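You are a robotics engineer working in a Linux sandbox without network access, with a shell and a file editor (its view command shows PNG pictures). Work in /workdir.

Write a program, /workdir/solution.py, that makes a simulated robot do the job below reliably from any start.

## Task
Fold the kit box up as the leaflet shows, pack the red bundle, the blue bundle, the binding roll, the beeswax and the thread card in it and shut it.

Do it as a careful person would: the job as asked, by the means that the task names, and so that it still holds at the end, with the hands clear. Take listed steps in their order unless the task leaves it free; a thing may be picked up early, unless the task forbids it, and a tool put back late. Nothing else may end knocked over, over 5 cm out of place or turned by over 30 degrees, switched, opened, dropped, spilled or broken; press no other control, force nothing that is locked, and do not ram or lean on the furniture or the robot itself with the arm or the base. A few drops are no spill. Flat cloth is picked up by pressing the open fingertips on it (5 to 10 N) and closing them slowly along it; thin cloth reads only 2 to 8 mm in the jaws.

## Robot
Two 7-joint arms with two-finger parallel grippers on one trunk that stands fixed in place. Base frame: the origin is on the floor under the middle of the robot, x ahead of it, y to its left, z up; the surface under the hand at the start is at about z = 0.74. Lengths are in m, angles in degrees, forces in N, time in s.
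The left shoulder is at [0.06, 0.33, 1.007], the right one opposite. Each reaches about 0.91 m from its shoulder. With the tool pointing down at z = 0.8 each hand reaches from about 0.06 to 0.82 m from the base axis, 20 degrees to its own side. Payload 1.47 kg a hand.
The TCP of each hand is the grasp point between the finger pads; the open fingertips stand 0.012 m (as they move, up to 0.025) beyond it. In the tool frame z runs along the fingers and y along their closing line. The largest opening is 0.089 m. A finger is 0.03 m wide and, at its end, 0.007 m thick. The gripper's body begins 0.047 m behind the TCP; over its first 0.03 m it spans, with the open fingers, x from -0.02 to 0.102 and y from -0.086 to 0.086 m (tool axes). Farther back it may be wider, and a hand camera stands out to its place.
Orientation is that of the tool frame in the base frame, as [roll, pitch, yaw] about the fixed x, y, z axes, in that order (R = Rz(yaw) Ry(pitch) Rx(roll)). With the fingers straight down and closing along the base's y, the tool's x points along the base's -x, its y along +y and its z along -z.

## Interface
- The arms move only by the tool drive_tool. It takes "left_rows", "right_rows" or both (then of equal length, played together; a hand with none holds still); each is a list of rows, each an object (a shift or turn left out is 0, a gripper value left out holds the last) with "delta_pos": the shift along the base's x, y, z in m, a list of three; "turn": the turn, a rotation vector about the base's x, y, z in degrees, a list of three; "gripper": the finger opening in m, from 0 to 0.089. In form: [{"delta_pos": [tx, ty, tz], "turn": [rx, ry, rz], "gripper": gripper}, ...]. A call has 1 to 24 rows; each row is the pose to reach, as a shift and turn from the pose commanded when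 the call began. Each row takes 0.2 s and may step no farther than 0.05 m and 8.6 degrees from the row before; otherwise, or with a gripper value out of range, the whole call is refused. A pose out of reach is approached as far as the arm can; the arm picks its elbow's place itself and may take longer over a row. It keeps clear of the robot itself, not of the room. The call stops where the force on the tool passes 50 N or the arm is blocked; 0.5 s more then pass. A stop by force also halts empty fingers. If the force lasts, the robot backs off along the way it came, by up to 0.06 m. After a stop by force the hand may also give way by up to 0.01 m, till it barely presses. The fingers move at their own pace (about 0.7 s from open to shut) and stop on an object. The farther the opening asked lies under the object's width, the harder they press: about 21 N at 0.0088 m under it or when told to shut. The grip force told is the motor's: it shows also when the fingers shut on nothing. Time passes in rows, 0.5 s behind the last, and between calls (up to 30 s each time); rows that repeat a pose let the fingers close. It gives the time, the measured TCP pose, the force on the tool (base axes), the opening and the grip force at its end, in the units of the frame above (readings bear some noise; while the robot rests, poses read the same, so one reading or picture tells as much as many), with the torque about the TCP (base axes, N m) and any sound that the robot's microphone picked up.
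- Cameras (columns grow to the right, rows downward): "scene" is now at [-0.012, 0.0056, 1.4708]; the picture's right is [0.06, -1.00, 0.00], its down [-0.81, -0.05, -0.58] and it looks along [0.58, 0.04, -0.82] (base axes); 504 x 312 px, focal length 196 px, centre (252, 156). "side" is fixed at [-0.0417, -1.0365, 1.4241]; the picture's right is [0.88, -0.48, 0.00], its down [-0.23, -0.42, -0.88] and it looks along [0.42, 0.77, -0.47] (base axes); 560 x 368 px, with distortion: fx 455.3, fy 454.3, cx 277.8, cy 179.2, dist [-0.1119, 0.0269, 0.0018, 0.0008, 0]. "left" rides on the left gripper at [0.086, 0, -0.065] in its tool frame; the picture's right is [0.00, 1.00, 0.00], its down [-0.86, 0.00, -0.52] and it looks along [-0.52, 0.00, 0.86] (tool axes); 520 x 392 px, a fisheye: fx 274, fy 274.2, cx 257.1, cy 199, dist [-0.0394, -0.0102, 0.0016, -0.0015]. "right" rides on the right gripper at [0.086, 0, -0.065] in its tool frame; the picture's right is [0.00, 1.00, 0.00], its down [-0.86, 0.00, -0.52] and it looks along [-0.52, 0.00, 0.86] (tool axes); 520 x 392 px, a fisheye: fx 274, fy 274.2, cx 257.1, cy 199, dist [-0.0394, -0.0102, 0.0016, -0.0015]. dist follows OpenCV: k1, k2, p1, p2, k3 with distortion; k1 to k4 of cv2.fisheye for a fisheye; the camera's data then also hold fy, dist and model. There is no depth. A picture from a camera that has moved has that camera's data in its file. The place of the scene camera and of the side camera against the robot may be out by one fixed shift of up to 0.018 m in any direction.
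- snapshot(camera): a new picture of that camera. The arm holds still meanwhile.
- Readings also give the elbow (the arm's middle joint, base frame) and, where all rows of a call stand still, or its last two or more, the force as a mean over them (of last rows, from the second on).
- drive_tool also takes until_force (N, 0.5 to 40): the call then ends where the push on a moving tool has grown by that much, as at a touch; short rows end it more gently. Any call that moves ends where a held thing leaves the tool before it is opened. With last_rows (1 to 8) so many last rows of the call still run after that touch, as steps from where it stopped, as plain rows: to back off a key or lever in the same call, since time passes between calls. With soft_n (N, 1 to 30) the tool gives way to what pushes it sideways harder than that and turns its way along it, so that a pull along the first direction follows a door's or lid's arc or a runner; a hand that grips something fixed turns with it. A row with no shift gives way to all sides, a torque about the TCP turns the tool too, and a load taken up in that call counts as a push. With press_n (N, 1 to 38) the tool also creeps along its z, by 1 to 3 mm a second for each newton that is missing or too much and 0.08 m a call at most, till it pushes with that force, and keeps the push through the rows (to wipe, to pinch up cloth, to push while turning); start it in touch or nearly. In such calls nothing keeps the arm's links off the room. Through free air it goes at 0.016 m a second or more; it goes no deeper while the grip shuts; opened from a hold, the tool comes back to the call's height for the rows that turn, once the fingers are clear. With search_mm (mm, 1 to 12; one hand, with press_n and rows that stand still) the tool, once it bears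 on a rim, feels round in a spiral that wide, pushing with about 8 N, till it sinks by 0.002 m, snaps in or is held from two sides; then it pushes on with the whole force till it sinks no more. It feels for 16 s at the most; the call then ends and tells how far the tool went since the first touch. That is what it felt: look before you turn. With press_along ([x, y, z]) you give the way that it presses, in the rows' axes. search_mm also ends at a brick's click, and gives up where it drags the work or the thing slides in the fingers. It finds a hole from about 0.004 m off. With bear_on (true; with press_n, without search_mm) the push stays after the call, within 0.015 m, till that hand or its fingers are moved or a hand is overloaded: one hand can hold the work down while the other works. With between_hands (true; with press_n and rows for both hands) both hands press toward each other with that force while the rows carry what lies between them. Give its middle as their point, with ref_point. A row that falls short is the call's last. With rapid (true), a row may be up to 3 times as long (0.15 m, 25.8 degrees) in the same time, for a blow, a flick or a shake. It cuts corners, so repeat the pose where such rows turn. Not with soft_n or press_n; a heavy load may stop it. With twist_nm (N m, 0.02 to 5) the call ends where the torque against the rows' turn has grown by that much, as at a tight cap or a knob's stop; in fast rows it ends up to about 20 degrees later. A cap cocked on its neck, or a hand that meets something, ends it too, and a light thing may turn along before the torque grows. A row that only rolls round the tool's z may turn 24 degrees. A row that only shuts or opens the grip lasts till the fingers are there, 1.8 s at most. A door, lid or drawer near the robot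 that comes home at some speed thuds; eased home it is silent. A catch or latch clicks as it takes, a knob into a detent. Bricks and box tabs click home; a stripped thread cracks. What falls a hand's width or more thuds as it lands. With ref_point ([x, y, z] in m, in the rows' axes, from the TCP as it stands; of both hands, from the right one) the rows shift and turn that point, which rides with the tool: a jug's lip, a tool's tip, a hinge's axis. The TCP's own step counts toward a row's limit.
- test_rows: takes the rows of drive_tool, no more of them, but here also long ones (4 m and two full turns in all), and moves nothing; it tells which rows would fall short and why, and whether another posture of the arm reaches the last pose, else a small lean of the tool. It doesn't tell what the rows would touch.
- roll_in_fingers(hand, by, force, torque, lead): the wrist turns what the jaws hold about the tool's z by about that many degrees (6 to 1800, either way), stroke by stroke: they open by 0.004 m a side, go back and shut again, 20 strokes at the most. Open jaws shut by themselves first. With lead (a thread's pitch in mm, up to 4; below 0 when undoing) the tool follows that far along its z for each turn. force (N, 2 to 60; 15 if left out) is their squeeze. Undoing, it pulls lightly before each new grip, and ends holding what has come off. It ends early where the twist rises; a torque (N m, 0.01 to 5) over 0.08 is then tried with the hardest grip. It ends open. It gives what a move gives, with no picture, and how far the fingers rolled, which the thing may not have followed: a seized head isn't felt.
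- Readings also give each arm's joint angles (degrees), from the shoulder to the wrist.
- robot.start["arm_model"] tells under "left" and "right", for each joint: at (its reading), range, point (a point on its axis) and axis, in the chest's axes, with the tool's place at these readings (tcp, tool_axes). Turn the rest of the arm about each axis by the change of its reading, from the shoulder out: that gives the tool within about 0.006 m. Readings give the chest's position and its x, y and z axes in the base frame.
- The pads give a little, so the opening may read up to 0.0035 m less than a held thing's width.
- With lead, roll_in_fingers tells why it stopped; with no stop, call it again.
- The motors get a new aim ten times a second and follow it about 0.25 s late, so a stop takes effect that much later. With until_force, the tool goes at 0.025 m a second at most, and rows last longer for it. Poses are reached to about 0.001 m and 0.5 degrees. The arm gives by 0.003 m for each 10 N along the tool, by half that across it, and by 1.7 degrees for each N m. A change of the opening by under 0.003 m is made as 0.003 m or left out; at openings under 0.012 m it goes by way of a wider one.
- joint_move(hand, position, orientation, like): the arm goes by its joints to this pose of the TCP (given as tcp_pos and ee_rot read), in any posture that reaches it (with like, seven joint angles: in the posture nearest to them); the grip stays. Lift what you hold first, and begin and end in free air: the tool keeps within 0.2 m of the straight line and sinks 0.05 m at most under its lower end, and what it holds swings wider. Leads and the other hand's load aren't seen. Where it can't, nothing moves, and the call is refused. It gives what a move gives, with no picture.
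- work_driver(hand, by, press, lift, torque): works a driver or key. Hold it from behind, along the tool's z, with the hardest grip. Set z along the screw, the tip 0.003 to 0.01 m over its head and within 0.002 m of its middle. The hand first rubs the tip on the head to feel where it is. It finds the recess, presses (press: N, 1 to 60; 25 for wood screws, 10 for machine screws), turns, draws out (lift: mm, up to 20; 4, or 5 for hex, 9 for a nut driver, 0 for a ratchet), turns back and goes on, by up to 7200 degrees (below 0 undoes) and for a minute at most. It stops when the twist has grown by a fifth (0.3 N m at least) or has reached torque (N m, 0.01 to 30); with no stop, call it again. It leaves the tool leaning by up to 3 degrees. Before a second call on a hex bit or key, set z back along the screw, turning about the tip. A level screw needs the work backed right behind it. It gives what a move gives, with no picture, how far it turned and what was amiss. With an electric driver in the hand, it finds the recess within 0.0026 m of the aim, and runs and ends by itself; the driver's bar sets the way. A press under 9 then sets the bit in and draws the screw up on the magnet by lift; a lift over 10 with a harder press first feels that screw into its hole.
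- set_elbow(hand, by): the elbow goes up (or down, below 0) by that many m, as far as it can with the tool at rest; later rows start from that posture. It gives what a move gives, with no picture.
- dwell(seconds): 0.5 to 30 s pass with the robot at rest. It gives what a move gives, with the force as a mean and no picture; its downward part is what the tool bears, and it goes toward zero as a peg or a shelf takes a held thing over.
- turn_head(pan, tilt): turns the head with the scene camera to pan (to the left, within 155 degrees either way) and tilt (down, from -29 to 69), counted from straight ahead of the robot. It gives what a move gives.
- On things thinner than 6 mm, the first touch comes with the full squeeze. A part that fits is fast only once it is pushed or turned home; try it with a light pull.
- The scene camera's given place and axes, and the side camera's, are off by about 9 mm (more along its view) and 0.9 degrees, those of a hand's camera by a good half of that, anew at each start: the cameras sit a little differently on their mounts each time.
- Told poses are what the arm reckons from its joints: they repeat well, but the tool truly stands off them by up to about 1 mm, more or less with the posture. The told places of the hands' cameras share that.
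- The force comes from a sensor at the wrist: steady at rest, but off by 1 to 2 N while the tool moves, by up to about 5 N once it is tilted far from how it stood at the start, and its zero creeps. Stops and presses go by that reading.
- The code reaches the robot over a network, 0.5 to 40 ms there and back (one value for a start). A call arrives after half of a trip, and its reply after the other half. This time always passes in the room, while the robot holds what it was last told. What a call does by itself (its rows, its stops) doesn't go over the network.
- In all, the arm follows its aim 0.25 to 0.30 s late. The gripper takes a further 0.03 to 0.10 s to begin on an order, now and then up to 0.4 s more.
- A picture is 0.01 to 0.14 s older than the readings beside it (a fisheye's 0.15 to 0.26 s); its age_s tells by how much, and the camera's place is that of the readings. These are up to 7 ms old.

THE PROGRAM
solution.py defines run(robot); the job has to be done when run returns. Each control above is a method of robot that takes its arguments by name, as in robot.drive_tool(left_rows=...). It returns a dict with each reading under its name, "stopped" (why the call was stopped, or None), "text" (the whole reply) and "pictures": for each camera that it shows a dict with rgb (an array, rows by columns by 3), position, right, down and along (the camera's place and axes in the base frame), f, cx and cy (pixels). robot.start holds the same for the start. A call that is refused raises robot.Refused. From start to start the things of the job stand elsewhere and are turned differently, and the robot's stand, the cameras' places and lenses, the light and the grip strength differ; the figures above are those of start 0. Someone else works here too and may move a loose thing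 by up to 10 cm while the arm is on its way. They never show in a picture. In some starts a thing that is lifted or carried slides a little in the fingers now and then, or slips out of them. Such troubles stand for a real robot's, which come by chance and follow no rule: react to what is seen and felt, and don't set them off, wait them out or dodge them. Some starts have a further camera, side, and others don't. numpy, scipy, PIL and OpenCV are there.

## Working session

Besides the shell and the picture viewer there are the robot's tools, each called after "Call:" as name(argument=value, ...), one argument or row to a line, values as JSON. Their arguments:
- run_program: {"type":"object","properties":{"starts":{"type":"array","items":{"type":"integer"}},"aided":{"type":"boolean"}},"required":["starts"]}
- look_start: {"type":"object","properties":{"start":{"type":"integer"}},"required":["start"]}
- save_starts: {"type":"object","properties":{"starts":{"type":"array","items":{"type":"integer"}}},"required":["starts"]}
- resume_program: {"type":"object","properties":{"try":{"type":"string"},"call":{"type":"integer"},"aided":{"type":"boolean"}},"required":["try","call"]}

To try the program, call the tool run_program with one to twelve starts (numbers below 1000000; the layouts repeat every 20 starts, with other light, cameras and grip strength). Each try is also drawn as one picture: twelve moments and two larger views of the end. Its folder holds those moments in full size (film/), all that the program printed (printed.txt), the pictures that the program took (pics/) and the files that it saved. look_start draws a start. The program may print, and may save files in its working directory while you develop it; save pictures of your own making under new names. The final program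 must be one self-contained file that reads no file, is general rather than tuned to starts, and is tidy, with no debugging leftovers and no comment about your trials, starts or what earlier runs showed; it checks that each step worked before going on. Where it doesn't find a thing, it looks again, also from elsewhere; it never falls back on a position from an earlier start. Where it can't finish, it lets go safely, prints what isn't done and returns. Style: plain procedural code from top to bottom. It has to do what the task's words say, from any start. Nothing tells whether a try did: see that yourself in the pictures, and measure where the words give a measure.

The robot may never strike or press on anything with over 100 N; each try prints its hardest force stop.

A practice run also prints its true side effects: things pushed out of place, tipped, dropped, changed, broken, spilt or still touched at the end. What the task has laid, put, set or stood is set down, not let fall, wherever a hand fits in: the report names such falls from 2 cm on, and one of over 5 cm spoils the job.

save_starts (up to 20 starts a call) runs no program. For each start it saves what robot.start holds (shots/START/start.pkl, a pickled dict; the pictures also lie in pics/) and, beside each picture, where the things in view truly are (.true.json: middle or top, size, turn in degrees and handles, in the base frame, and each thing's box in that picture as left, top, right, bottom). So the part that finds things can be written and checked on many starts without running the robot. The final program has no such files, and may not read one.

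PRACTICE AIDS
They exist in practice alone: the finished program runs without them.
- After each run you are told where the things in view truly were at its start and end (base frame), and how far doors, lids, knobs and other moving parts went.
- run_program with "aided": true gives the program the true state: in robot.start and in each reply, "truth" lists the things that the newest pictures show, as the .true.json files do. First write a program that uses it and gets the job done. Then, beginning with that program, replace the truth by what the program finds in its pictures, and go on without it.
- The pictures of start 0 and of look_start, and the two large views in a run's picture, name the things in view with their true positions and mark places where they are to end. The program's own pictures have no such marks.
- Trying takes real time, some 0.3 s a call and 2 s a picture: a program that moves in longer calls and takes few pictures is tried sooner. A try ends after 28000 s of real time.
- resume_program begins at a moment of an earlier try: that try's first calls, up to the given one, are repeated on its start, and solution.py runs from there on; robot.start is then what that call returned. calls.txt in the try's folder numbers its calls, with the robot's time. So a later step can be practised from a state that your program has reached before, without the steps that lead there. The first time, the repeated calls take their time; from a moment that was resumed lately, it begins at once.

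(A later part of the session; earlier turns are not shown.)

```bash
cd /workdir; cat runs/094_start4016/printed.txt; sed -n 60,190p runs/094_start4016/calls.txt | tr '\n' ';' ; echo; ls runs/094_start4016/pics | head -120 | tr '\n' ' '; sed -n 1,113p dev/src/30_fold.py
```

```text
the far side: the push on the far side was cut short (stopped in row 3 (right hand): the force on the tool passed its limit at 50 N (the readings are from after the stop))
The box is folded, packed and shut.
60 83.8 s snapshot;61 83.8 s snapshot;62 86.7 s drive_tool;63 88.1 s drive_tool;64 89.2 s dwell;65 89.3 s snapshot;66 89.3 s snapshot;67 91.5 s drive_tool;68 92.5 s dwell;69 94.1 s drive_tool;70 95.7 s drive_tool;71 97.3 s drive_tool;72 98.7 s drive_tool;73 99.7 s dwell;74 101.6 s drive_tool;75 102.6 s drive_tool;76 103.4 s drive_tool;77 104.6 s drive_tool;78 105.8 s drive_tool;79 106.9 s drive_tool;80 108.5 s drive_tool;81 110.0 s drive_tool;82 111.4 s drive_tool;83 112.8 s drive_tool;84 113.8 s drive_tool;85 116.3 s drive_tool;86 117.1 s drive_tool;87 118.1 s drive_tool;88 121.4 s drive_tool;89 122.2 s drive_tool;90 123.0 s drive_tool;91 124.1 s dwell;92 124.2 s snapshot;93 124.2 s snapshot;94 126.2 s drive_tool;95 127.3 s dwell;96 127.4 s snapshot;97 127.4 s snapshot;98 134.1 s drive_tool;99 135.4 s drive_tool;100 136.6 s dwell;101 136.6 s snapshot;102 136.7 s snapshot;103 138.7 s drive_tool;104 139.9 s dwell;105 139.9 s snapshot;106 140.0 s snapshot;107 146.1 s drive_tool;108 147.5 s drive_tool;109 148.7 s dwell;110 148.7 s snapshot;111 148.8 s snapshot;112 150.1 s drive_tool;113 151.1 s dwell;114 152.2 s dwell;115 153.9 s drive_tool;116 155.5 s drive_tool;117 156.6 s drive_tool;118 157.4 s drive_tool;119 158.8 s drive_tool;120 159.9 s dwell;121 160.0 s snapshot;122 160.1 s snapshot;123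 163.1 s drive_tool;124 164.5 s drive_tool;125 165.6 s dwell;126 165.6 s snapshot;127 165.7 s snapshot;128 167.8 s drive_tool;129 168.9 s dwell;130 170.4 s drive_tool;131 172.0 s drive_tool;132 173.6 s drive_tool;133 175.0 s drive_tool;134 176.0 s dwell;135 177.8 s drive_tool;136 178.7 s drive_tool;137 179.5 s drive_tool;138 180.7 s drive_tool;139 181.8 s drive_tool;140 183.0 s drive_tool;141 185.2 s drive_tool;142 187.6 s drive_tool;143 189.0 s drive_tool;144 190.1 s drive_tool;145 191.1 s dwell;146 196.3 s drive_tool;147 204.8 s dwell;148 206.6 s drive_tool;149 207.9 s drive_tool;150 209.3 s drive_tool;151 210.3 s drive_tool;152 214.3 s drive_tool;153 215.7 s drive_tool;154 216.8 s dwell;155 216.8 s snapshot;156 216.9 s snapshot;157 218.3 s drive_tool;158 219.4 s dwell;159 219.5 s snapshot;160 219.5 s snapshot;161 225.1 s drive_tool;162 226.5 s drive_tool;163 227.7 s dwell;164 227.7 s snapshot;165 227.8 s snapshot;166 229.1 s drive_tool;167 230.1 s dwell;168 231.2 s dwell;169 233.0 s drive_tool;170 234.8 s drive_tool;171 235.9 s drive_tool;172 236.7 s drive_tool;173 238.1 s drive_tool;174 239.2 s dwell;175 239.3 s snapshot;176 239.3 s snapshot;177 242.6 s drive_tool;178 244.1 s joint_move;179 245.5 s drive_tool;180 246.6 s dwell;181 246.7 s snapshot;182 246.7 s snapshot;183 248.8 s drive_tool;184 249.9 s dwell;185 251.5 s drive_tool;186 253.0 s drive_tool;187 254.6 s drive_tool;188 256.0 s drive_tool;189 257.0 s dwell;190 258.9 s drive_tool;
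000_left.json 000_left.png 000_right.json 000_right.png 000_scene.json 000_scene.png 000_side.json 000_side.png 003_left.json 003_left.png 004_right.json 004_right.png 009_left.json 009_left.png 010_right.json 010_right.png 014_left.json 014_left.png 015_right.json 015_right.png 019_left.json 019_left.png 020_right.json 020_right.png 024_left.json 024_left.png 025_right.json 025_right.png 039_left.json 039_left.png 060_left.json 060_left.png 061_right.json 061_right.png 073_left.json 073_left.png 074_right.json 074_right.png 079_left.json 079_left.png 080_right.json 080_right.png 111_left.json 111_left.png 112_right.json 112_right.png 116_left.json 116_left.png 117_right.json 117_right.png 122_left.json 122_left.png 123_right.json 123_right.png 126_left.json 126_left.png 127_right.json 127_right.png 132_left.json 132_left.png 133_right.json 133_right.png 144_left.json 144_left.png 145_right.json 145_right.png 150_left.json 150_left.png 151_right.json 151_right.png 183_left.json 183_left.png 184_right.json 184_right.png 188_left.json 188_left.png 189_right.json 189_right.png 193_left.json 193_left.png 194_right.json 194_right.png 205_left.json 205_left.png 206_right.json 206_right.png 212_left.json 212_left.png 213_right.json 213_right.png 248_left.json 248_left.png 249_right.json 249_right.png 253_left.json 253_left.png 254_right.json 254_right.png 258_left.json 258_left.png 259_right.json 259_right.png 271_left.json 271_left.png 272_right.json 272_right.png 277_left.json 277_left.png 278_right.json 278_right.png 305_left.json 305_left.png 306_right.json 306_right.png 309_left.json 309_left.png 310_right.json 310_right.png 314_left.json 314_left.png 

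# ---------------------------------------------------------------- folding
SPRING_BACK = 0.59      # a crease comes to rest at about this share of the angle that it was folded to


def hold(holder, place, lean, push, pusher_pose):
    """Bring both hands over their work and pin the card to the table with the holder's fingertips."""
    def pinning(height):
        return at(np.r_[place, height], -90 * own_side(holder), lean)
    bring_both({holder: pinning(0.12), other(holder): at_height(pusher_pose, 0.12)})
    square_up(other(holder), 15)
    locate()
    move(holder, [pinning(0.12), pinning(0.06), pinning(0.012)], step=0.02)
    tare(holder)
    bear_down(holder, push)


def edge_pose(edge, out, bearing, lean, opening=0.0):
    """The pose that has the leading edge of the fingertips at `edge`, the hand leaning along `out`."""
    half = FINGER + opening / 2
    return at(edge + half * np.r_[cos(lean) * out, -sin(lean)], bearing, lean * out, opening)


def on_panel(hinge, out, radius, angle, proud=0.0):
    """A point of a panel that lay along `out` and is folded by `angle`, `proud` of its middle plane on the outer side."""
    return np.r_[hinge + out * (radius * cos(angle) + proud * sin(angle)),
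                 BOARD / 2 + radius * sin(angle) - proud * cos(angle)]


def pry_up(hand, name, hinge, length, bearing, push=17.0):
    """Raise a flat panel by pressing on its cut edge and carrying that edge along its arc."""
    out = PANELS[name].out[:2]
    inward = -in_base(out)
    press = dict(press_n=push, press_along=inward.tolist())
    beside = edge_pose(np.r_[hinge + out * (length + 0.008), 0.012], out, bearing, -0.5)
    move(hand, [raised(beside, rig.goal[hand][2] - table.top), beside])
    if not touch_down(hand, 0.02):
        raise Setback("there is no table beside the card")
    # The arm gives in such a way that a push toward its shoulder lifts the fingertip off the table.
    shift(hand, 0.002 * inward - (0.0047 + 0.003 * inward[:2] @ toward(heading(SHOULDER[hand] - beside[:2]))) * UP)
    ease = 0.0
    for _ in range(6):
        why = play({hand: [moved(rig.goal[hand], ease * UP)] * 3}, **press)
        if why:
            raise Setback(f"the push on the {name} was cut short ({why})")
        beyond = (rig.goal[hand][:3] - beside[:3]) @ inward - 0.008
        pushing, bearing_down = -force(hand) @ inward, force(hand)[2]
        dev_log("preload", hand)
        if beyond > 0.014 or pushing > 0.85 * push and bearing_down < 6:
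            break
        # While the fingertip bears hard on the table, friction there takes the push that is meant for the card.
        ease = np.clip((bearing_down - 3) * 0.0006, 0, 0.005) * (pushing > 0.5 * push)
    if beyond > 0.014 or pushing < 0.7 * push:
        raise Setback(f"the finger missed the edge of the {name}")
    box.middle = box.middle + inward[:2] * (beyond - 0.002)
    unload = bearing_down * 0.0005 * UP
    play({hand: [moved(rig.goal[hand], unload + length * (inward * (1 - cos(a)) + UP * sin(a))) for a in (0, 2, 5, 8, 12, 16, 20, 24)]}, **press)
    dev_log("lifted", hand)
    if -force(hand) @ inward < 0.4 * push:
        raise Setback(f"the finger slipped off the {name}")
    start = math.degrees(math.asin(np.clip((rig.goal[hand][2] - table.top) / length, 0, 1)))
    way = [moved(rig.goal[hand], length * (inward * (cos(start) - cos(a)) + UP * (sin(a) - sin(start)))) for a in np.linspace(start, 60, 8)[1:]]
    move(hand, way + way[-1:] * 2)
    dev_log("pried", hand)
    move(hand, [moved(way[k], -inward * gap) for k, gap in ((5, 0.005), (3, 0.012), (2, 0.022), (2, 0.022))])
    rig.goal[hand] = measured(hand)
    box.folds[name] = 31.0


def overfold(hand, hinge, out, length, bearing, angle):
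    """Push a raised panel over to `angle` and hold it there, so that it springs back to upright."""
    def pose(a):
        edge = on_panel(hinge, out, length - np.interp(a, (30, 70), (0, 0.007)), a, BOARD / 2) - UP * np.interp(a, (30, 70), (0.013, 0))
        return raised(edge_pose(edge, out, bearing, np.interp(a, (30, 110), (2, 20))), 0.005)
    outside = moved(pose(20), in_base(out) * 0.01)
    move(hand, [at_height(outside, rig.goal[hand][2] - table.top), outside])
    tare(hand)
    move(hand, [pose(a) for a in np.linspace(20, angle, 23)])
    wait(8)
    dev_log("overfolded", hand); dev_angles(hand)
    move(hand, [pose(a) for a in np.linspace(angle, 95, 5)] + [moved(pose(95), in_base(out) * 0.015 + 0.02 * UP)])


def fold_up(name, pusher, hinge, length, bearing, holding, angle, least, ears=()):
    """Crease a panel to `angle`, or farther until it rests at `least`; the other hand holds the card as `holding` says."""
    out = PANELS[name].out[:2]
    for _ in range(4):
        if box.folds[name] >= least:
            return
        hold(other(pusher), *holding, 32, edge_pose(np.r_[hinge + out * length, 0], out, bearing, 0))
        box.guesses = [{name: rest} | dict.fromkeys(ears, bend * (rest > 70)) for rest in range(0, 106, 6) for bend in (-8, -22)[:1 + bool(ears)]]
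        if box.folds[name] < 15:
            pry_up(pusher, name, hinge, length, bearing)
        overfold(pusher, hinge, out, length, bearing, angle)
        inspect()
        if box.folds[name] > least - 20:
            angle = min(angle + (least + 3 - box.folds[name]) / SPRING_BACK, 166)
    raise Setback(f"the {name} does not stay up")


def fold_side(side):
    pusher = box.front_hand if side > 0 else box.lid_hand
    own = own_side(pusher)
    fold_up(SIDES[side] + " side", pusher, vec(side * 0.0915, -own * 0.004), 0.0485, -90 * own,
            (vec(-side * 0.028, -own * 0.012), vec(-14 * side, -16 * own)), 153, 76, [SIDES[side] + " front ear", SIDES[side] + " back ear"])


def fold_wing(side):
    fold_up(SIDES[side] + " wing", box.lid_hand, vec(side * 0.087, -0.24), 0.0385, 90,
            (vec(-side * 0.028, -0.228), vec(-14 * side, 16)), 158, 83)
```

View /workdir/runs/094_start4016/film.png

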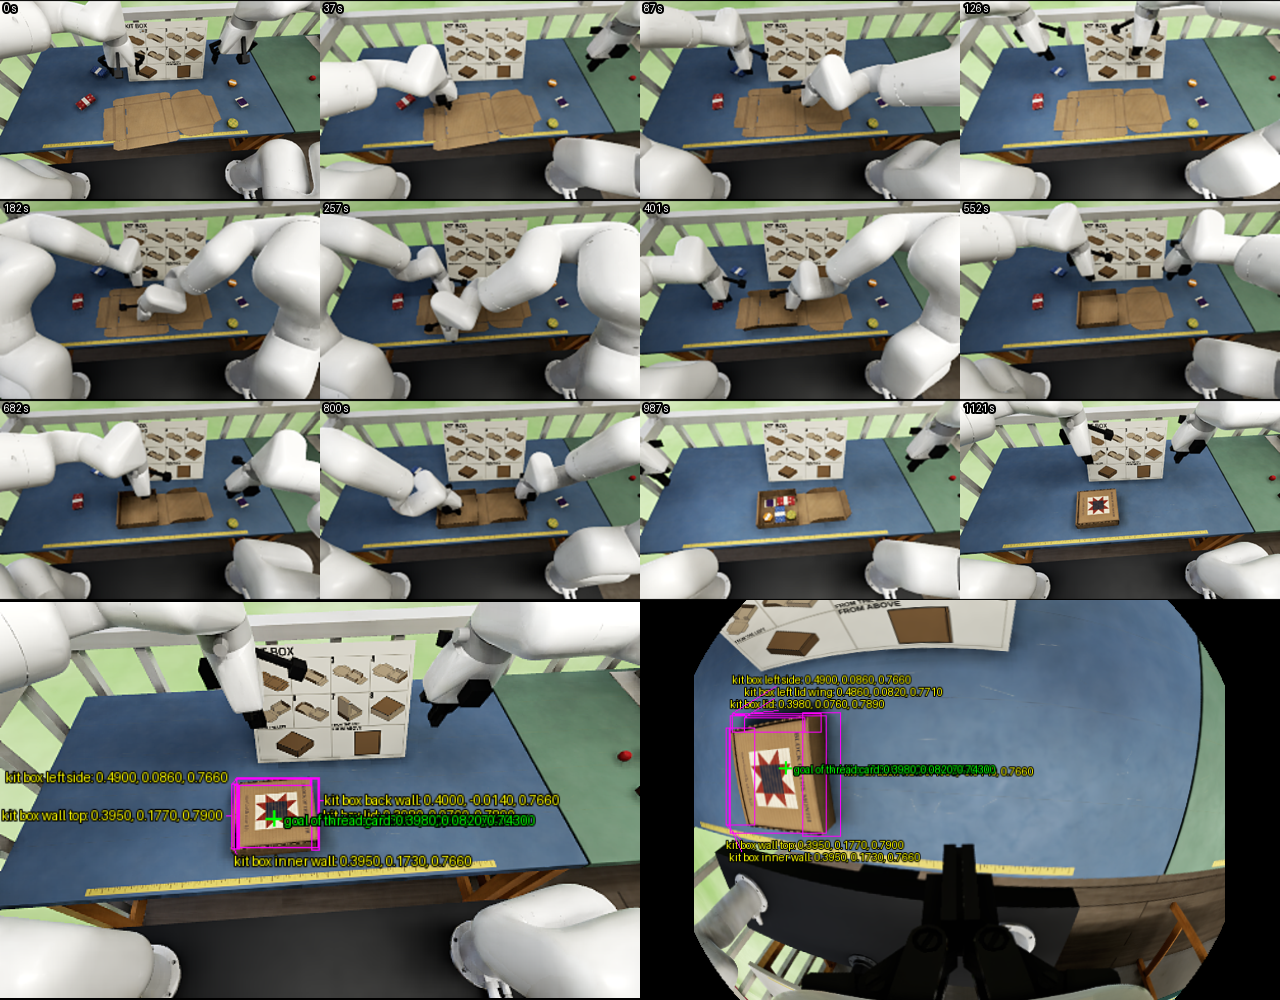

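```bash
cd /workdir && cat > solution.py <<'EOF'
def run(robot):
    print(robot.start["text"][:1500])
EOF
sed -n 80,86p runs/094_start4016/calls.txt
```

```text
80 108.5 s drive_tool
81 110.0 s drive_tool
82 111.4 s drive_tool
83 112.8 s drive_tool
84 113.8 s drive_tool
85 116.3 s drive_tool
86 117.1 s drive_tool
```

Call:
resume_program(
  try="094_start4016",
  call=83,
)

```text
start 4016: the program ran to its end; ended at 113 s after 0 calls; force stops 1, the hardest at 50 N; side effects: none; picture: runs/095_start4016/film.png
truly, at the start (base frame, m): kit box middle [0.35, 0.05, 0.741], turned -174.0 degrees; red bundle middle [0.464, 0.353, 0.749], turned 133.0 degrees; kit box inside top [0.35, 0.048, 0.743], turned -174.0 degrees; blue bundle middle [0.674, 0.315, 0.749], turned -120.0 degrees; binding roll middle [0.287, -0.365, 0.75], turned -51.0 degrees; beeswax middle [0.527, -0.44, 0.749], turned -117.0 degrees; thread card middle [0.403, -0.452, 0.748], turned 108.0 degrees; kit box left side middle [0.465, 0.061, 0.741], turned to 0.0 degrees (shut 90.0, open 0.0); kit box left front ear middle [0.453, 0.183, 0.741], turned to -0.0 degrees (shut 90.0, open 0.0); kit box front wall middle [0.338, 0.17, 0.741], turned to -0.0 degrees (shut 90.0, open 0.0); kit box wall top middle [0.336, 0.197, 0.741], turned to -0.0 degrees (shut 90.0, open 0.0); kit box lid flap middle [0.384, -0.296, 0.741], turned to 0.0 degrees (shut 90.0, open 0.0); kit box inner wall middle [0.333, 0.224, 0.741], turned to 0.0 degrees (shut 90.0, open 0.0); kit box left back ear middle [0.477, -0.059, 0.741], turned to 0.0 degrees (shut 90.0, open 0.0); kit box left lid wing middle [0.479, -0.178, 0.741], turned to 0.0 degrees (shut 90.0, open 0.0); kit box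 lid middle [0.373, -0.185, 0.741], turned to 0.0 degrees (shut 90.0, open 0.0)
truly, at the end (base frame, m): kit box middle [0.389, 0.095, 0.742], turned -180.0 degrees; red bundle middle [0.47, 0.394, 0.749], turned -171.0 degrees; kit box inside top [0.389, 0.093, 0.743], turned -180.0 degrees; blue bundle middle [0.674, 0.315, 0.749], turned -120.0 degrees; binding roll middle [0.287, -0.365, 0.75], turned -51.0 degrees; beeswax middle [0.527, -0.44, 0.749], turned -117.0 degrees; thread card middle [0.403, -0.452, 0.748], turned 108.0 degrees; kit box left side middle [0.505, 0.095, 0.742], turned to 0.8 degrees (shut 90.0, open 0.0); kit box right side middle [0.274, 0.095, 0.742], turned to 0.1 degrees (shut 90.0, open 0.0); kit box back wall middle [0.389, -0.026, 0.742], turned to 0.0 degrees (shut 90.0, open 0.0); kit box left back ear middle [0.505, -0.025, 0.742], turned to 0.0 degrees (shut 90.0, open 0.0); kit box right back ear middle [0.274, -0.026, 0.742], turned to 0.1 degrees (shut 90.0, open 0.0); kit box left front ear middle [0.505, 0.217, 0.742], turned to 0.0 degrees (shut 90.0, open 0.0); kit box front wall middle [0.389, 0.216, 0.742], turned to 0.0 degrees (shut 90.0, open 0.0); kit box leaflet middle [0.679, -0.078, 0.873], turned -91.0 degrees; kit box right front ear middle [0.274, 0.217, 0.742], turned to 0.0 degrees (shut 90.0, open 0.0)
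truly, parts that move: kit box left side turns from 90 (shut) to 0 (open) degrees: 0 at the start, 0 to 0.8 on the way, 0.8 at the end; kit box left front ear turns from 90 (shut) to 0 (open) degrees: -0 at the start, -0 to -0 on the way, 0 at the end; kit box front wall turns from 90 (shut) to 0 (open) degrees: -0 at the start, -0 to -0 on the way, 0 at the end; kit box wall top turns from 90 (shut) to 0 (open) degrees: -0 at the start, -0.1 to -0 on the way, -0.1 at the end; kit box lid flap turns from 90 (shut) to 0 (open) degrees: 0 at the start, 0 to 0 on the way, 0 at the end; kit box inner wall turns from 90 (shut) to 0 (open) degrees: 0 at the start, 0 to 0.1 on the way, 0.1 at the end; kit box left back ear turns from 90 (shut) to 0 (open) degrees: 0 at the start, 0 to 0 on the way, 0 at the end; kit box left lid wing turns from 90 (shut) to 0 (open) degrees: 0 at the start, 0 to 0 on the way, 0 at the end
time: 112.8
left_tcp_pos: [0.5433, 0.0873, 0.8848]
left_ee_rot: [-177.8, -0.2, -90.3]
left_force: [-0.2, -0.6, 0.0]
left_torque: [0.09, -0.03, 0.0]
left_gripper_width: 0.0201
left_grip_force: 0.1
left_joint angles: [25.4, 16.9, 1.6, 110.0, -1.6, 51.0, -62.3]
left_elbow: [0.1819, 0.271, 1.2719]
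right_tcp_pos: [0.3645, 0.0748, 0.8818]
right_ee_rot: [164.6, -16.5, 91.8]
right_force: [0.9, 0.1, -1.3]
right_torque: [0.02, 0.08, 0.07]
right_gripper_width: 0.0201
right_grip_force: 0.0
right_joint angles: [27.9, 2.9, 24.9, 138.0, -10.5, 17.3, -27.6]
right_elbow: [0.105, -0.281, 1.2969]
right joints allow a turn about the tool's z of: [200.0, -150.0]
chest position: [-0.0, -0.0001, 1.0069]
chest axes: [[1.0, 0.0, 0.0], [0.0, 1.0, 0.0], [0.0, 0.0, 1.0]]
head pan, tilt: [-4.4, 57.6]
stops so far: 1, the hardest at 50 N
```

Call:
resume_program(
  try="094_start4016",
  call=78,
)

```text
start 4016: the program ran to its end; ended at 106 s after 0 calls; force stops 0; side effects: kit box is still touched; kit box left side is still touched; picture: runs/096_start4016/film.png
truly, at the start (base frame, m): kit box middle [0.35, 0.05, 0.741], turned -174.0 degrees; red bundle middle [0.464, 0.353, 0.749], turned 133.0 degrees; kit box inside top [0.35, 0.048, 0.743], turned -174.0 degrees; blue bundle middle [0.674, 0.315, 0.749], turned -120.0 degrees; binding roll middle [0.287, -0.365, 0.75], turned -51.0 degrees; beeswax middle [0.527, -0.44, 0.749], turned -117.0 degrees; thread card middle [0.403, -0.452, 0.748], turned 108.0 degrees; kit box left side middle [0.465, 0.061, 0.741], turned to 0.0 degrees (shut 90.0, open 0.0); kit box left front ear middle [0.453, 0.183, 0.741], turned to -0.0 degrees (shut 90.0, open 0.0); kit box front wall middle [0.338, 0.17, 0.741], turned to -0.0 degrees (shut 90.0, open 0.0); kit box wall top middle [0.336, 0.197, 0.741], turned to -0.0 degrees (shut 90.0, open 0.0); kit box lid flap middle [0.384, -0.296, 0.741], turned to 0.0 degrees (shut 90.0, open 0.0); kit box inner wall middle [0.333, 0.224, 0.741], turned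 to 0.0 degrees (shut 90.0, open 0.0); kit box left back ear middle [0.477, -0.059, 0.741], turned to 0.0 degrees (shut 90.0, open 0.0); kit box left lid wing middle [0.479, -0.178, 0.741], turned to 0.0 degrees (shut 90.0, open 0.0); kit box lid middle [0.373, -0.185, 0.741], turned to 0.0 degrees (shut 90.0, open 0.0)
truly, at the end (base frame, m): kit box middle [0.402, 0.095, 0.741], turned 179.0 degrees; red bundle middle [0.47, 0.394, 0.749], turned -171.0 degrees; kit box inside top [0.402, 0.093, 0.743], turned 179.0 degrees; blue bundle middle [0.674, 0.315, 0.749], turned -120.0 degrees; binding roll middle [0.287, -0.365, 0.75], turned -51.0 degrees; beeswax middle [0.527, -0.44, 0.749], turned -117.0 degrees; thread card middle [0.403, -0.452, 0.748], turned 108.0 degrees; kit box left side middle [0.518, 0.093, 0.742], turned to 0.0 degrees (shut 90.0, open 0.0); kit box right side middle [0.286, 0.097, 0.742], turned to 0.0 degrees (shut 90.0, open 0.0); kit box back wall middle [0.4, -0.026, 0.742], turned to 0.0 degrees (shut 90.0, open 0.0); kit box left back ear middle [0.515, -0.027, 0.742], turned to 0.0 degrees (shut 90.0, open 0.0); kit box right back ear middle [0.284, -0.023, 0.742], turned to 0.0 degrees (shut 90.0, open 0.0); kit box left front ear middle [0.52, 0.215, 0.742], turned to 0.0 degrees (shut 90.0, open 0.0); kit box front wall middle [0.404, 0.216, 0.742], turned to 0.0 degrees (shut 90.0, open 0.0); kit box right front ear middle [0.289, 0.22, 0.742], turned to 0.0 degrees (shut 90.0, open 0.0); kit box wall top middle [0.405, 0.243, 0.742], turned to -0.1 degrees (shut 90.0, open 0.0)
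truly, parts that move: kit box left side turns from 90 (shut) to 0 (open) degrees: 0 at the start, 0 to 0 on the way, 0 at the end; kit box left front ear turns from 90 (shut) to 0 (open) degrees: -0 at the start, -0 to -0 on the way, 0 at the end; kit box front wall turns from 90 (shut) to 0 (open) degrees: -0 at the start, -0 to -0 on the way, 0 at the end; kit box wall top turns from 90 (shut) to 0 (open) degrees: -0 at the start, -0.1 to -0 on the way, -0.1 at the end; kit box lid flap turns from 90 (shut) to 0 (open) degrees: 0 at the start, 0 to 0 on the way, 0 at the end; kit box inner wall turns from 90 (shut) to 0 (open) degrees: 0 at the start, 0 to 0.1 on the way, 0.1 at the end; kit box left back ear turns from 90 (shut) to 0 (open) degrees: 0 at the start, 0 to 0 on the way, 0 at the end; kit box left lid wing turns from 90 (shut) to 0 (open) degrees: 0 at the start, 0 to 0 on the way, 0 at the end
time: 105.8
left_tcp_pos: [0.5444, 0.0864, 0.7642]
left_ee_rot: [-177.8, -0.3, -90.3]
left_force: [15.2, -1.9, 3.4]
left_mean force: [13.41, -2.47, 4.23]
left_torque: [0.21, -0.34, -0.04]
left_gripper_width: 0.0
left_grip_force: 20.0
left_joint angles: [26.4, 29.6, 0.5, 113.6, -1.7, 34.7, -62.0]
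left_elbow: [0.2301, 0.2451, 1.2361]
right_tcp_pos: [0.3661, 0.0749, 0.7693]
right_ee_rot: [164.5, -16.6, 91.7]
right_force: [-2.5, -4.3, 32.2]
right_mean force: [-2.62, -4.36, 32.14]
right_still pressing with: 32
right_torque: [-0.36, 0.06, 0.02]
right_gripper_width: 0.0
right_grip_force: 22.3
right_joint angles: [48.0, 21.0, -0.5, 136.6, -39.1, -0.3, -2.8]
right_elbow: [0.164, -0.2161, 1.262]
left joints allow a turn about the tool's z of: [150.0, -280.0]
chest position: [-0.0002, -0.0003, 1.0069]
chest axes: [[1.0, 0.0, 0.0002], [0.0, 1.0, 0.0002], [-0.0002, -0.0002, 1.0]]
head pan, tilt: [-4.4, 57.6]
```

Call:
resume_program(
  try="094_start4016",
  call=79,
)

```text
start 4016: the program ran to its end; ended at 107 s after 0 calls; force stops 1, the hardest at 50 N; side effects: kit box is still touched; kit box left side is still touched; picture: runs/097_start4016/film.png
truly, at the start (base frame, m): kit box middle [0.35, 0.05, 0.741], turned -174.0 degrees; red bundle middle [0.464, 0.353, 0.749], turned 133.0 degrees; kit box inside top [0.35, 0.048, 0.743], turned -174.0 degrees; blue bundle middle [0.674, 0.315, 0.749], turned -120.0 degrees; binding roll middle [0.287, -0.365, 0.75], turned -51.0 degrees; beeswax middle [0.527, -0.44, 0.749], turned -117.0 degrees; thread card middle [0.403, -0.452, 0.748], turned 108.0 degrees; kit box left side middle [0.465, 0.061, 0.741], turned to 0.0 degrees (shut 90.0, open 0.0); kit box left front ear middle [0.453, 0.183, 0.741], turned to -0.0 degrees (shut 90.0, open 0.0); kit box front wall middle [0.338, 0.17, 0.741], turned to -0.0 degrees (shut 90.0, open 0.0); kit box wall top middle [0.336, 0.197, 0.741], turned to -0.0 degrees (shut 90.0, open 0.0); kit box lid flap middle [0.384, -0.296,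 0.741], turned to 0.0 degrees (shut 90.0, open 0.0); kit box inner wall middle [0.333, 0.224, 0.741], turned to 0.0 degrees (shut 90.0, open 0.0); kit box left back ear middle [0.477, -0.059, 0.741], turned to 0.0 degrees (shut 90.0, open 0.0); kit box left lid wing middle [0.479, -0.178, 0.741], turned to 0.0 degrees (shut 90.0, open 0.0); kit box lid middle [0.373, -0.185, 0.741], turned to 0.0 degrees (shut 90.0, open 0.0)
truly, at the end (base frame, m): kit box middle [0.399, 0.095, 0.741], turned 179.0 degrees; red bundle middle [0.47, 0.394, 0.749], turned -171.0 degrees; kit box inside top [0.399, 0.093, 0.743], turned 179.0 degrees; blue bundle middle [0.674, 0.315, 0.749], turned -120.0 degrees; binding roll middle [0.287, -0.365, 0.75], turned -51.0 degrees; beeswax middle [0.527, -0.44, 0.749], turned -117.0 degrees; thread card middle [0.403, -0.452, 0.748], turned 108.0 degrees; kit box left side middle [0.515, 0.094, 0.742], turned to 0.0 degrees (shut 90.0, open 0.0); kit box right side middle [0.284, 0.096, 0.742], turned to 0.0 degrees (shut 90.0, open 0.0); kit box back wall middle [0.398, -0.026, 0.741], turned to -0.0 degrees (shut 90.0, open 0.0); kit box left back ear middle [0.514, -0.026, 0.742], turned to 0.0 degrees (shut 90.0, open 0.0); kit box right back ear middle [0.283, -0.024, 0.742], turned to 0.1 degrees (shut 90.0, open 0.0); kit box left front ear middle [0.516, 0.217, 0.742], turned to 0.0 degrees (shut 90.0, open 0.0); kit box front wall middle [0.401, 0.216, 0.742], turned to 0.0 degrees (shut 90.0, open 0.0); kit box right front ear middle [0.285, 0.219, 0.742], turned to 0.0 degrees (shut 90.0, open 0.0); kit box wall top middle [0.401, 0.243, 0.742], turned to -0.1 degrees (shut 90.0, open 0.0)
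truly, parts that move: kit box left side turns from 90 (shut) to 0 (open) degrees: 0 at the start, 0 to 0 on the way, 0 at the end; kit box left front ear turns from 90 (shut) to 0 (open) degrees: -0 at the start, -0 to -0 on the way, 0 at the end; kit box front wall turns from 90 (shut) to 0 (open) degrees: -0 at the start, -0 to -0 on the way, 0 at the end; kit box wall top turns from 90 (shut) to 0 (open) degrees: -0 at the start, -0.1 to -0 on the way, -0.1 at the end; kit box lid flap turns from 90 (shut) to 0 (open) degrees: 0 at the start, 0 to 0 on the way, 0 at the end; kit box inner wall turns from 90 (shut) to 0 (open) degrees: 0 at the start, 0 to 0 on the way, 0 at the end; kit box left back ear turns from 90 (shut) to 0 (open) degrees: 0 at the start, 0 to 0 on the way, 0 at the end; kit box left lid wing turns from 90 (shut) to 0 (open) degrees: 0 at the start, 0 to 0 on the way, 0 at the end
time: 106.9
left_tcp_pos: [0.5436, 0.0876, 0.7642]
left_ee_rot: [-177.7, -0.2, -90.2]
left_force: [0.1, -0.3, 0.6]
left_mean force: [15.81, -1.81, 2.27]
left_torque: [0.06, 0.03, 0.0]
left_gripper_width: 0.0
left_grip_force: 20.1
left_joint angles: [26.4, 29.3, 0.5, 114.0, -1.9, 34.5, -61.8]
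left_elbow: [0.2291, 0.2461, 1.2371]
right_tcp_pos: [0.3651, 0.0747, 0.7704]
right_ee_rot: [164.5, -16.4, 91.7]
right_force: [-0.2, -0.7, 1.4]
right_mean force: [-3.77, -5.14, 33.9]
right_torque: [-0.04, 0.08, 0.05]
right_gripper_width: 0.0
right_grip_force: 23.0
right_joint angles: [47.6, 20.7, 0.1, 136.7, -38.7, 0.3, -3.1]
right_elbow: [0.163, -0.2171, 1.263]
left joints allow a turn about the tool's z of: [150.0, -270.0]
chest position: [-0.0001, -0.0001, 1.0069]
chest axes: [[1.0, 0.0, 0.0001], [0.0, 1.0, 0.0], [-0.0001, 0.0, 1.0]]
head pan, tilt: [-4.4, 57.6]
stops so far: 1, the hardest at 50 N
stopped in row 3 (right hand): the force on the tool passed its limit at 50 N (the readings are from after the stop); the commanded pose is now the measured one
```

```bash
cd /workdir && python3 dev/final.py && cmp solution.py dev/final_092.py && cmp solution.py runs/094_start4019/solution.py && cmp solution.py runs/092_start4000/solution.py && echo "identical to the tested program" && python3 -c "import ast;ast.parse(open('solution.py').read());print('parses')"
echo "--- suspicious words"; grep -nEi "dev_|truth|open\(|pickle|imwrite|imread|\.save|np\.load|todo|debug|trial|layout|run [0-9]|start [0-9]|earlier" solution.py
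echo "--- prints"; grep -n "print(" solution.py
echo "--- comments"; grep -nE "^\s*#|  # " solution.py | cut -c1-190
echo "--- slips in the last 20"; cat runs/092_start40*/printed.txt runs/094_start40*/printed.txt | sort | uniq -c | cut -c1-160
```

```text
unused globals set()
undefined set()
lines 1618 longest 148
identical to the tested program
parses
--- suspicious words
--- prints
1573:            print(f"letting go: {trouble}")
1590:            print(f"{what}: {trouble}")
1615:            print("Not done: " + "; ".join(left for left, _ in STEPS[number:]))
1618:    print("The box is folded, packed and shut.")
--- comments
21:WIDE = 0.089            # largest opening of the fingers
22:FINGER = 0.007          # thickness of a fingertip
25:# What is known of the robot, the table and the box; filled in as the job goes on.
35:# ---------------------------------------------------------------- small maths
69:# ---------------------------------------------------------------- moving the hands
70:# A hand's pose is seven numbers: the point midway between the fingertips' ends (x, y, z),
71:# the heading of its camera side, the lean of the hand's top toward x and y, and the opening.
162:            # Card that comes away from fingers that only bore on it is no reason to stop.
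291:# ---------------------------------------------------------------- the box's own frame
292:# u runs away from the robot along the front crease, v toward the front wall, and heights count
293:# from the table. With the lid on the left the frame is a mirror image and the hands change roles.
315:# ---------------------------------------------------------------- pictures
317:BLOOM = 0.5                     # pixels by which bright card spreads over the darker mat
318:MAT_TINT = vec(-0.26, 0.23)     # log(red / green) and log(blue / green) of the table's mat
433:# ---------------------------------------------------------------- the table, the leaflet and the loose things
434:LEAFLET = vec(0.193, 0.42, 0.265)   # depth, width and height of its sloping stand
436:# The outlines have the direction in which the fingers close as their x; `period` is the turn after which they look the same,
437:# and `trim` are the colours of their labels and rims.
481:        # In glaring light the beeswax looks as yellow as the binding roll; the label across it tells them apart.
506:# ---------------------------------------------------------------- the blank, panel by panel
522:BOARD = 0.003           # thickness of the card
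664:# ---------------------------------------------------------------- room for the hands
665:GRIP_HEIGHT = 0.005     # of the fingertips over the underside of a thing that they hold
666:LAYER = 0.022           # how high the things reach when they lie flat
768:# ---------------------------------------------------------------- handling the loose things
919:        thing.fell, thing.top = True, None      # until it has been set down
972:# ---------------------------------------------------------------- taking stock
1124:# ---------------------------------------------------------------- folding
1125:SPRING_BACK = 0.59      # a crease comes to rest at about this share of the angle that it was folded to
1161:    # The arm gives in such a way that a push toward its shoulder lifts the fingertip off the table.
1172:        # While the fingertip bears hard on the table, friction there takes the push that is meant for the card.
1461:# ---------------------------------------------------------------- packing
1462:# Each thing's place in the box and the direction in which the fingers hold it there.
1532:# ---------------------------------------------------------------- the job
--- slips in the last 20
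     20 The box is folded, packed and shut.
      1 packing the beeswax: the beeswax slipped out of the fingers
      5 packing the blue bundle: the fingers did not get hold of the blue bundle
      1 packing the red bundle: the fingers did not get hold of the red bundle
      1 packing the red bundle: the red bundle slipped out of the fingers
      1 packing the thread card: the thread card slipped out of the fingers
      1 the far side: the beeswax slipped out of the fingers
      1 the far side: the push on the far side was cut short (stopped in row 3 (right hand): the force on the tool passed its limit at 50 N (the readings are fr
      3 the near side: the finger slipped off the near side
```

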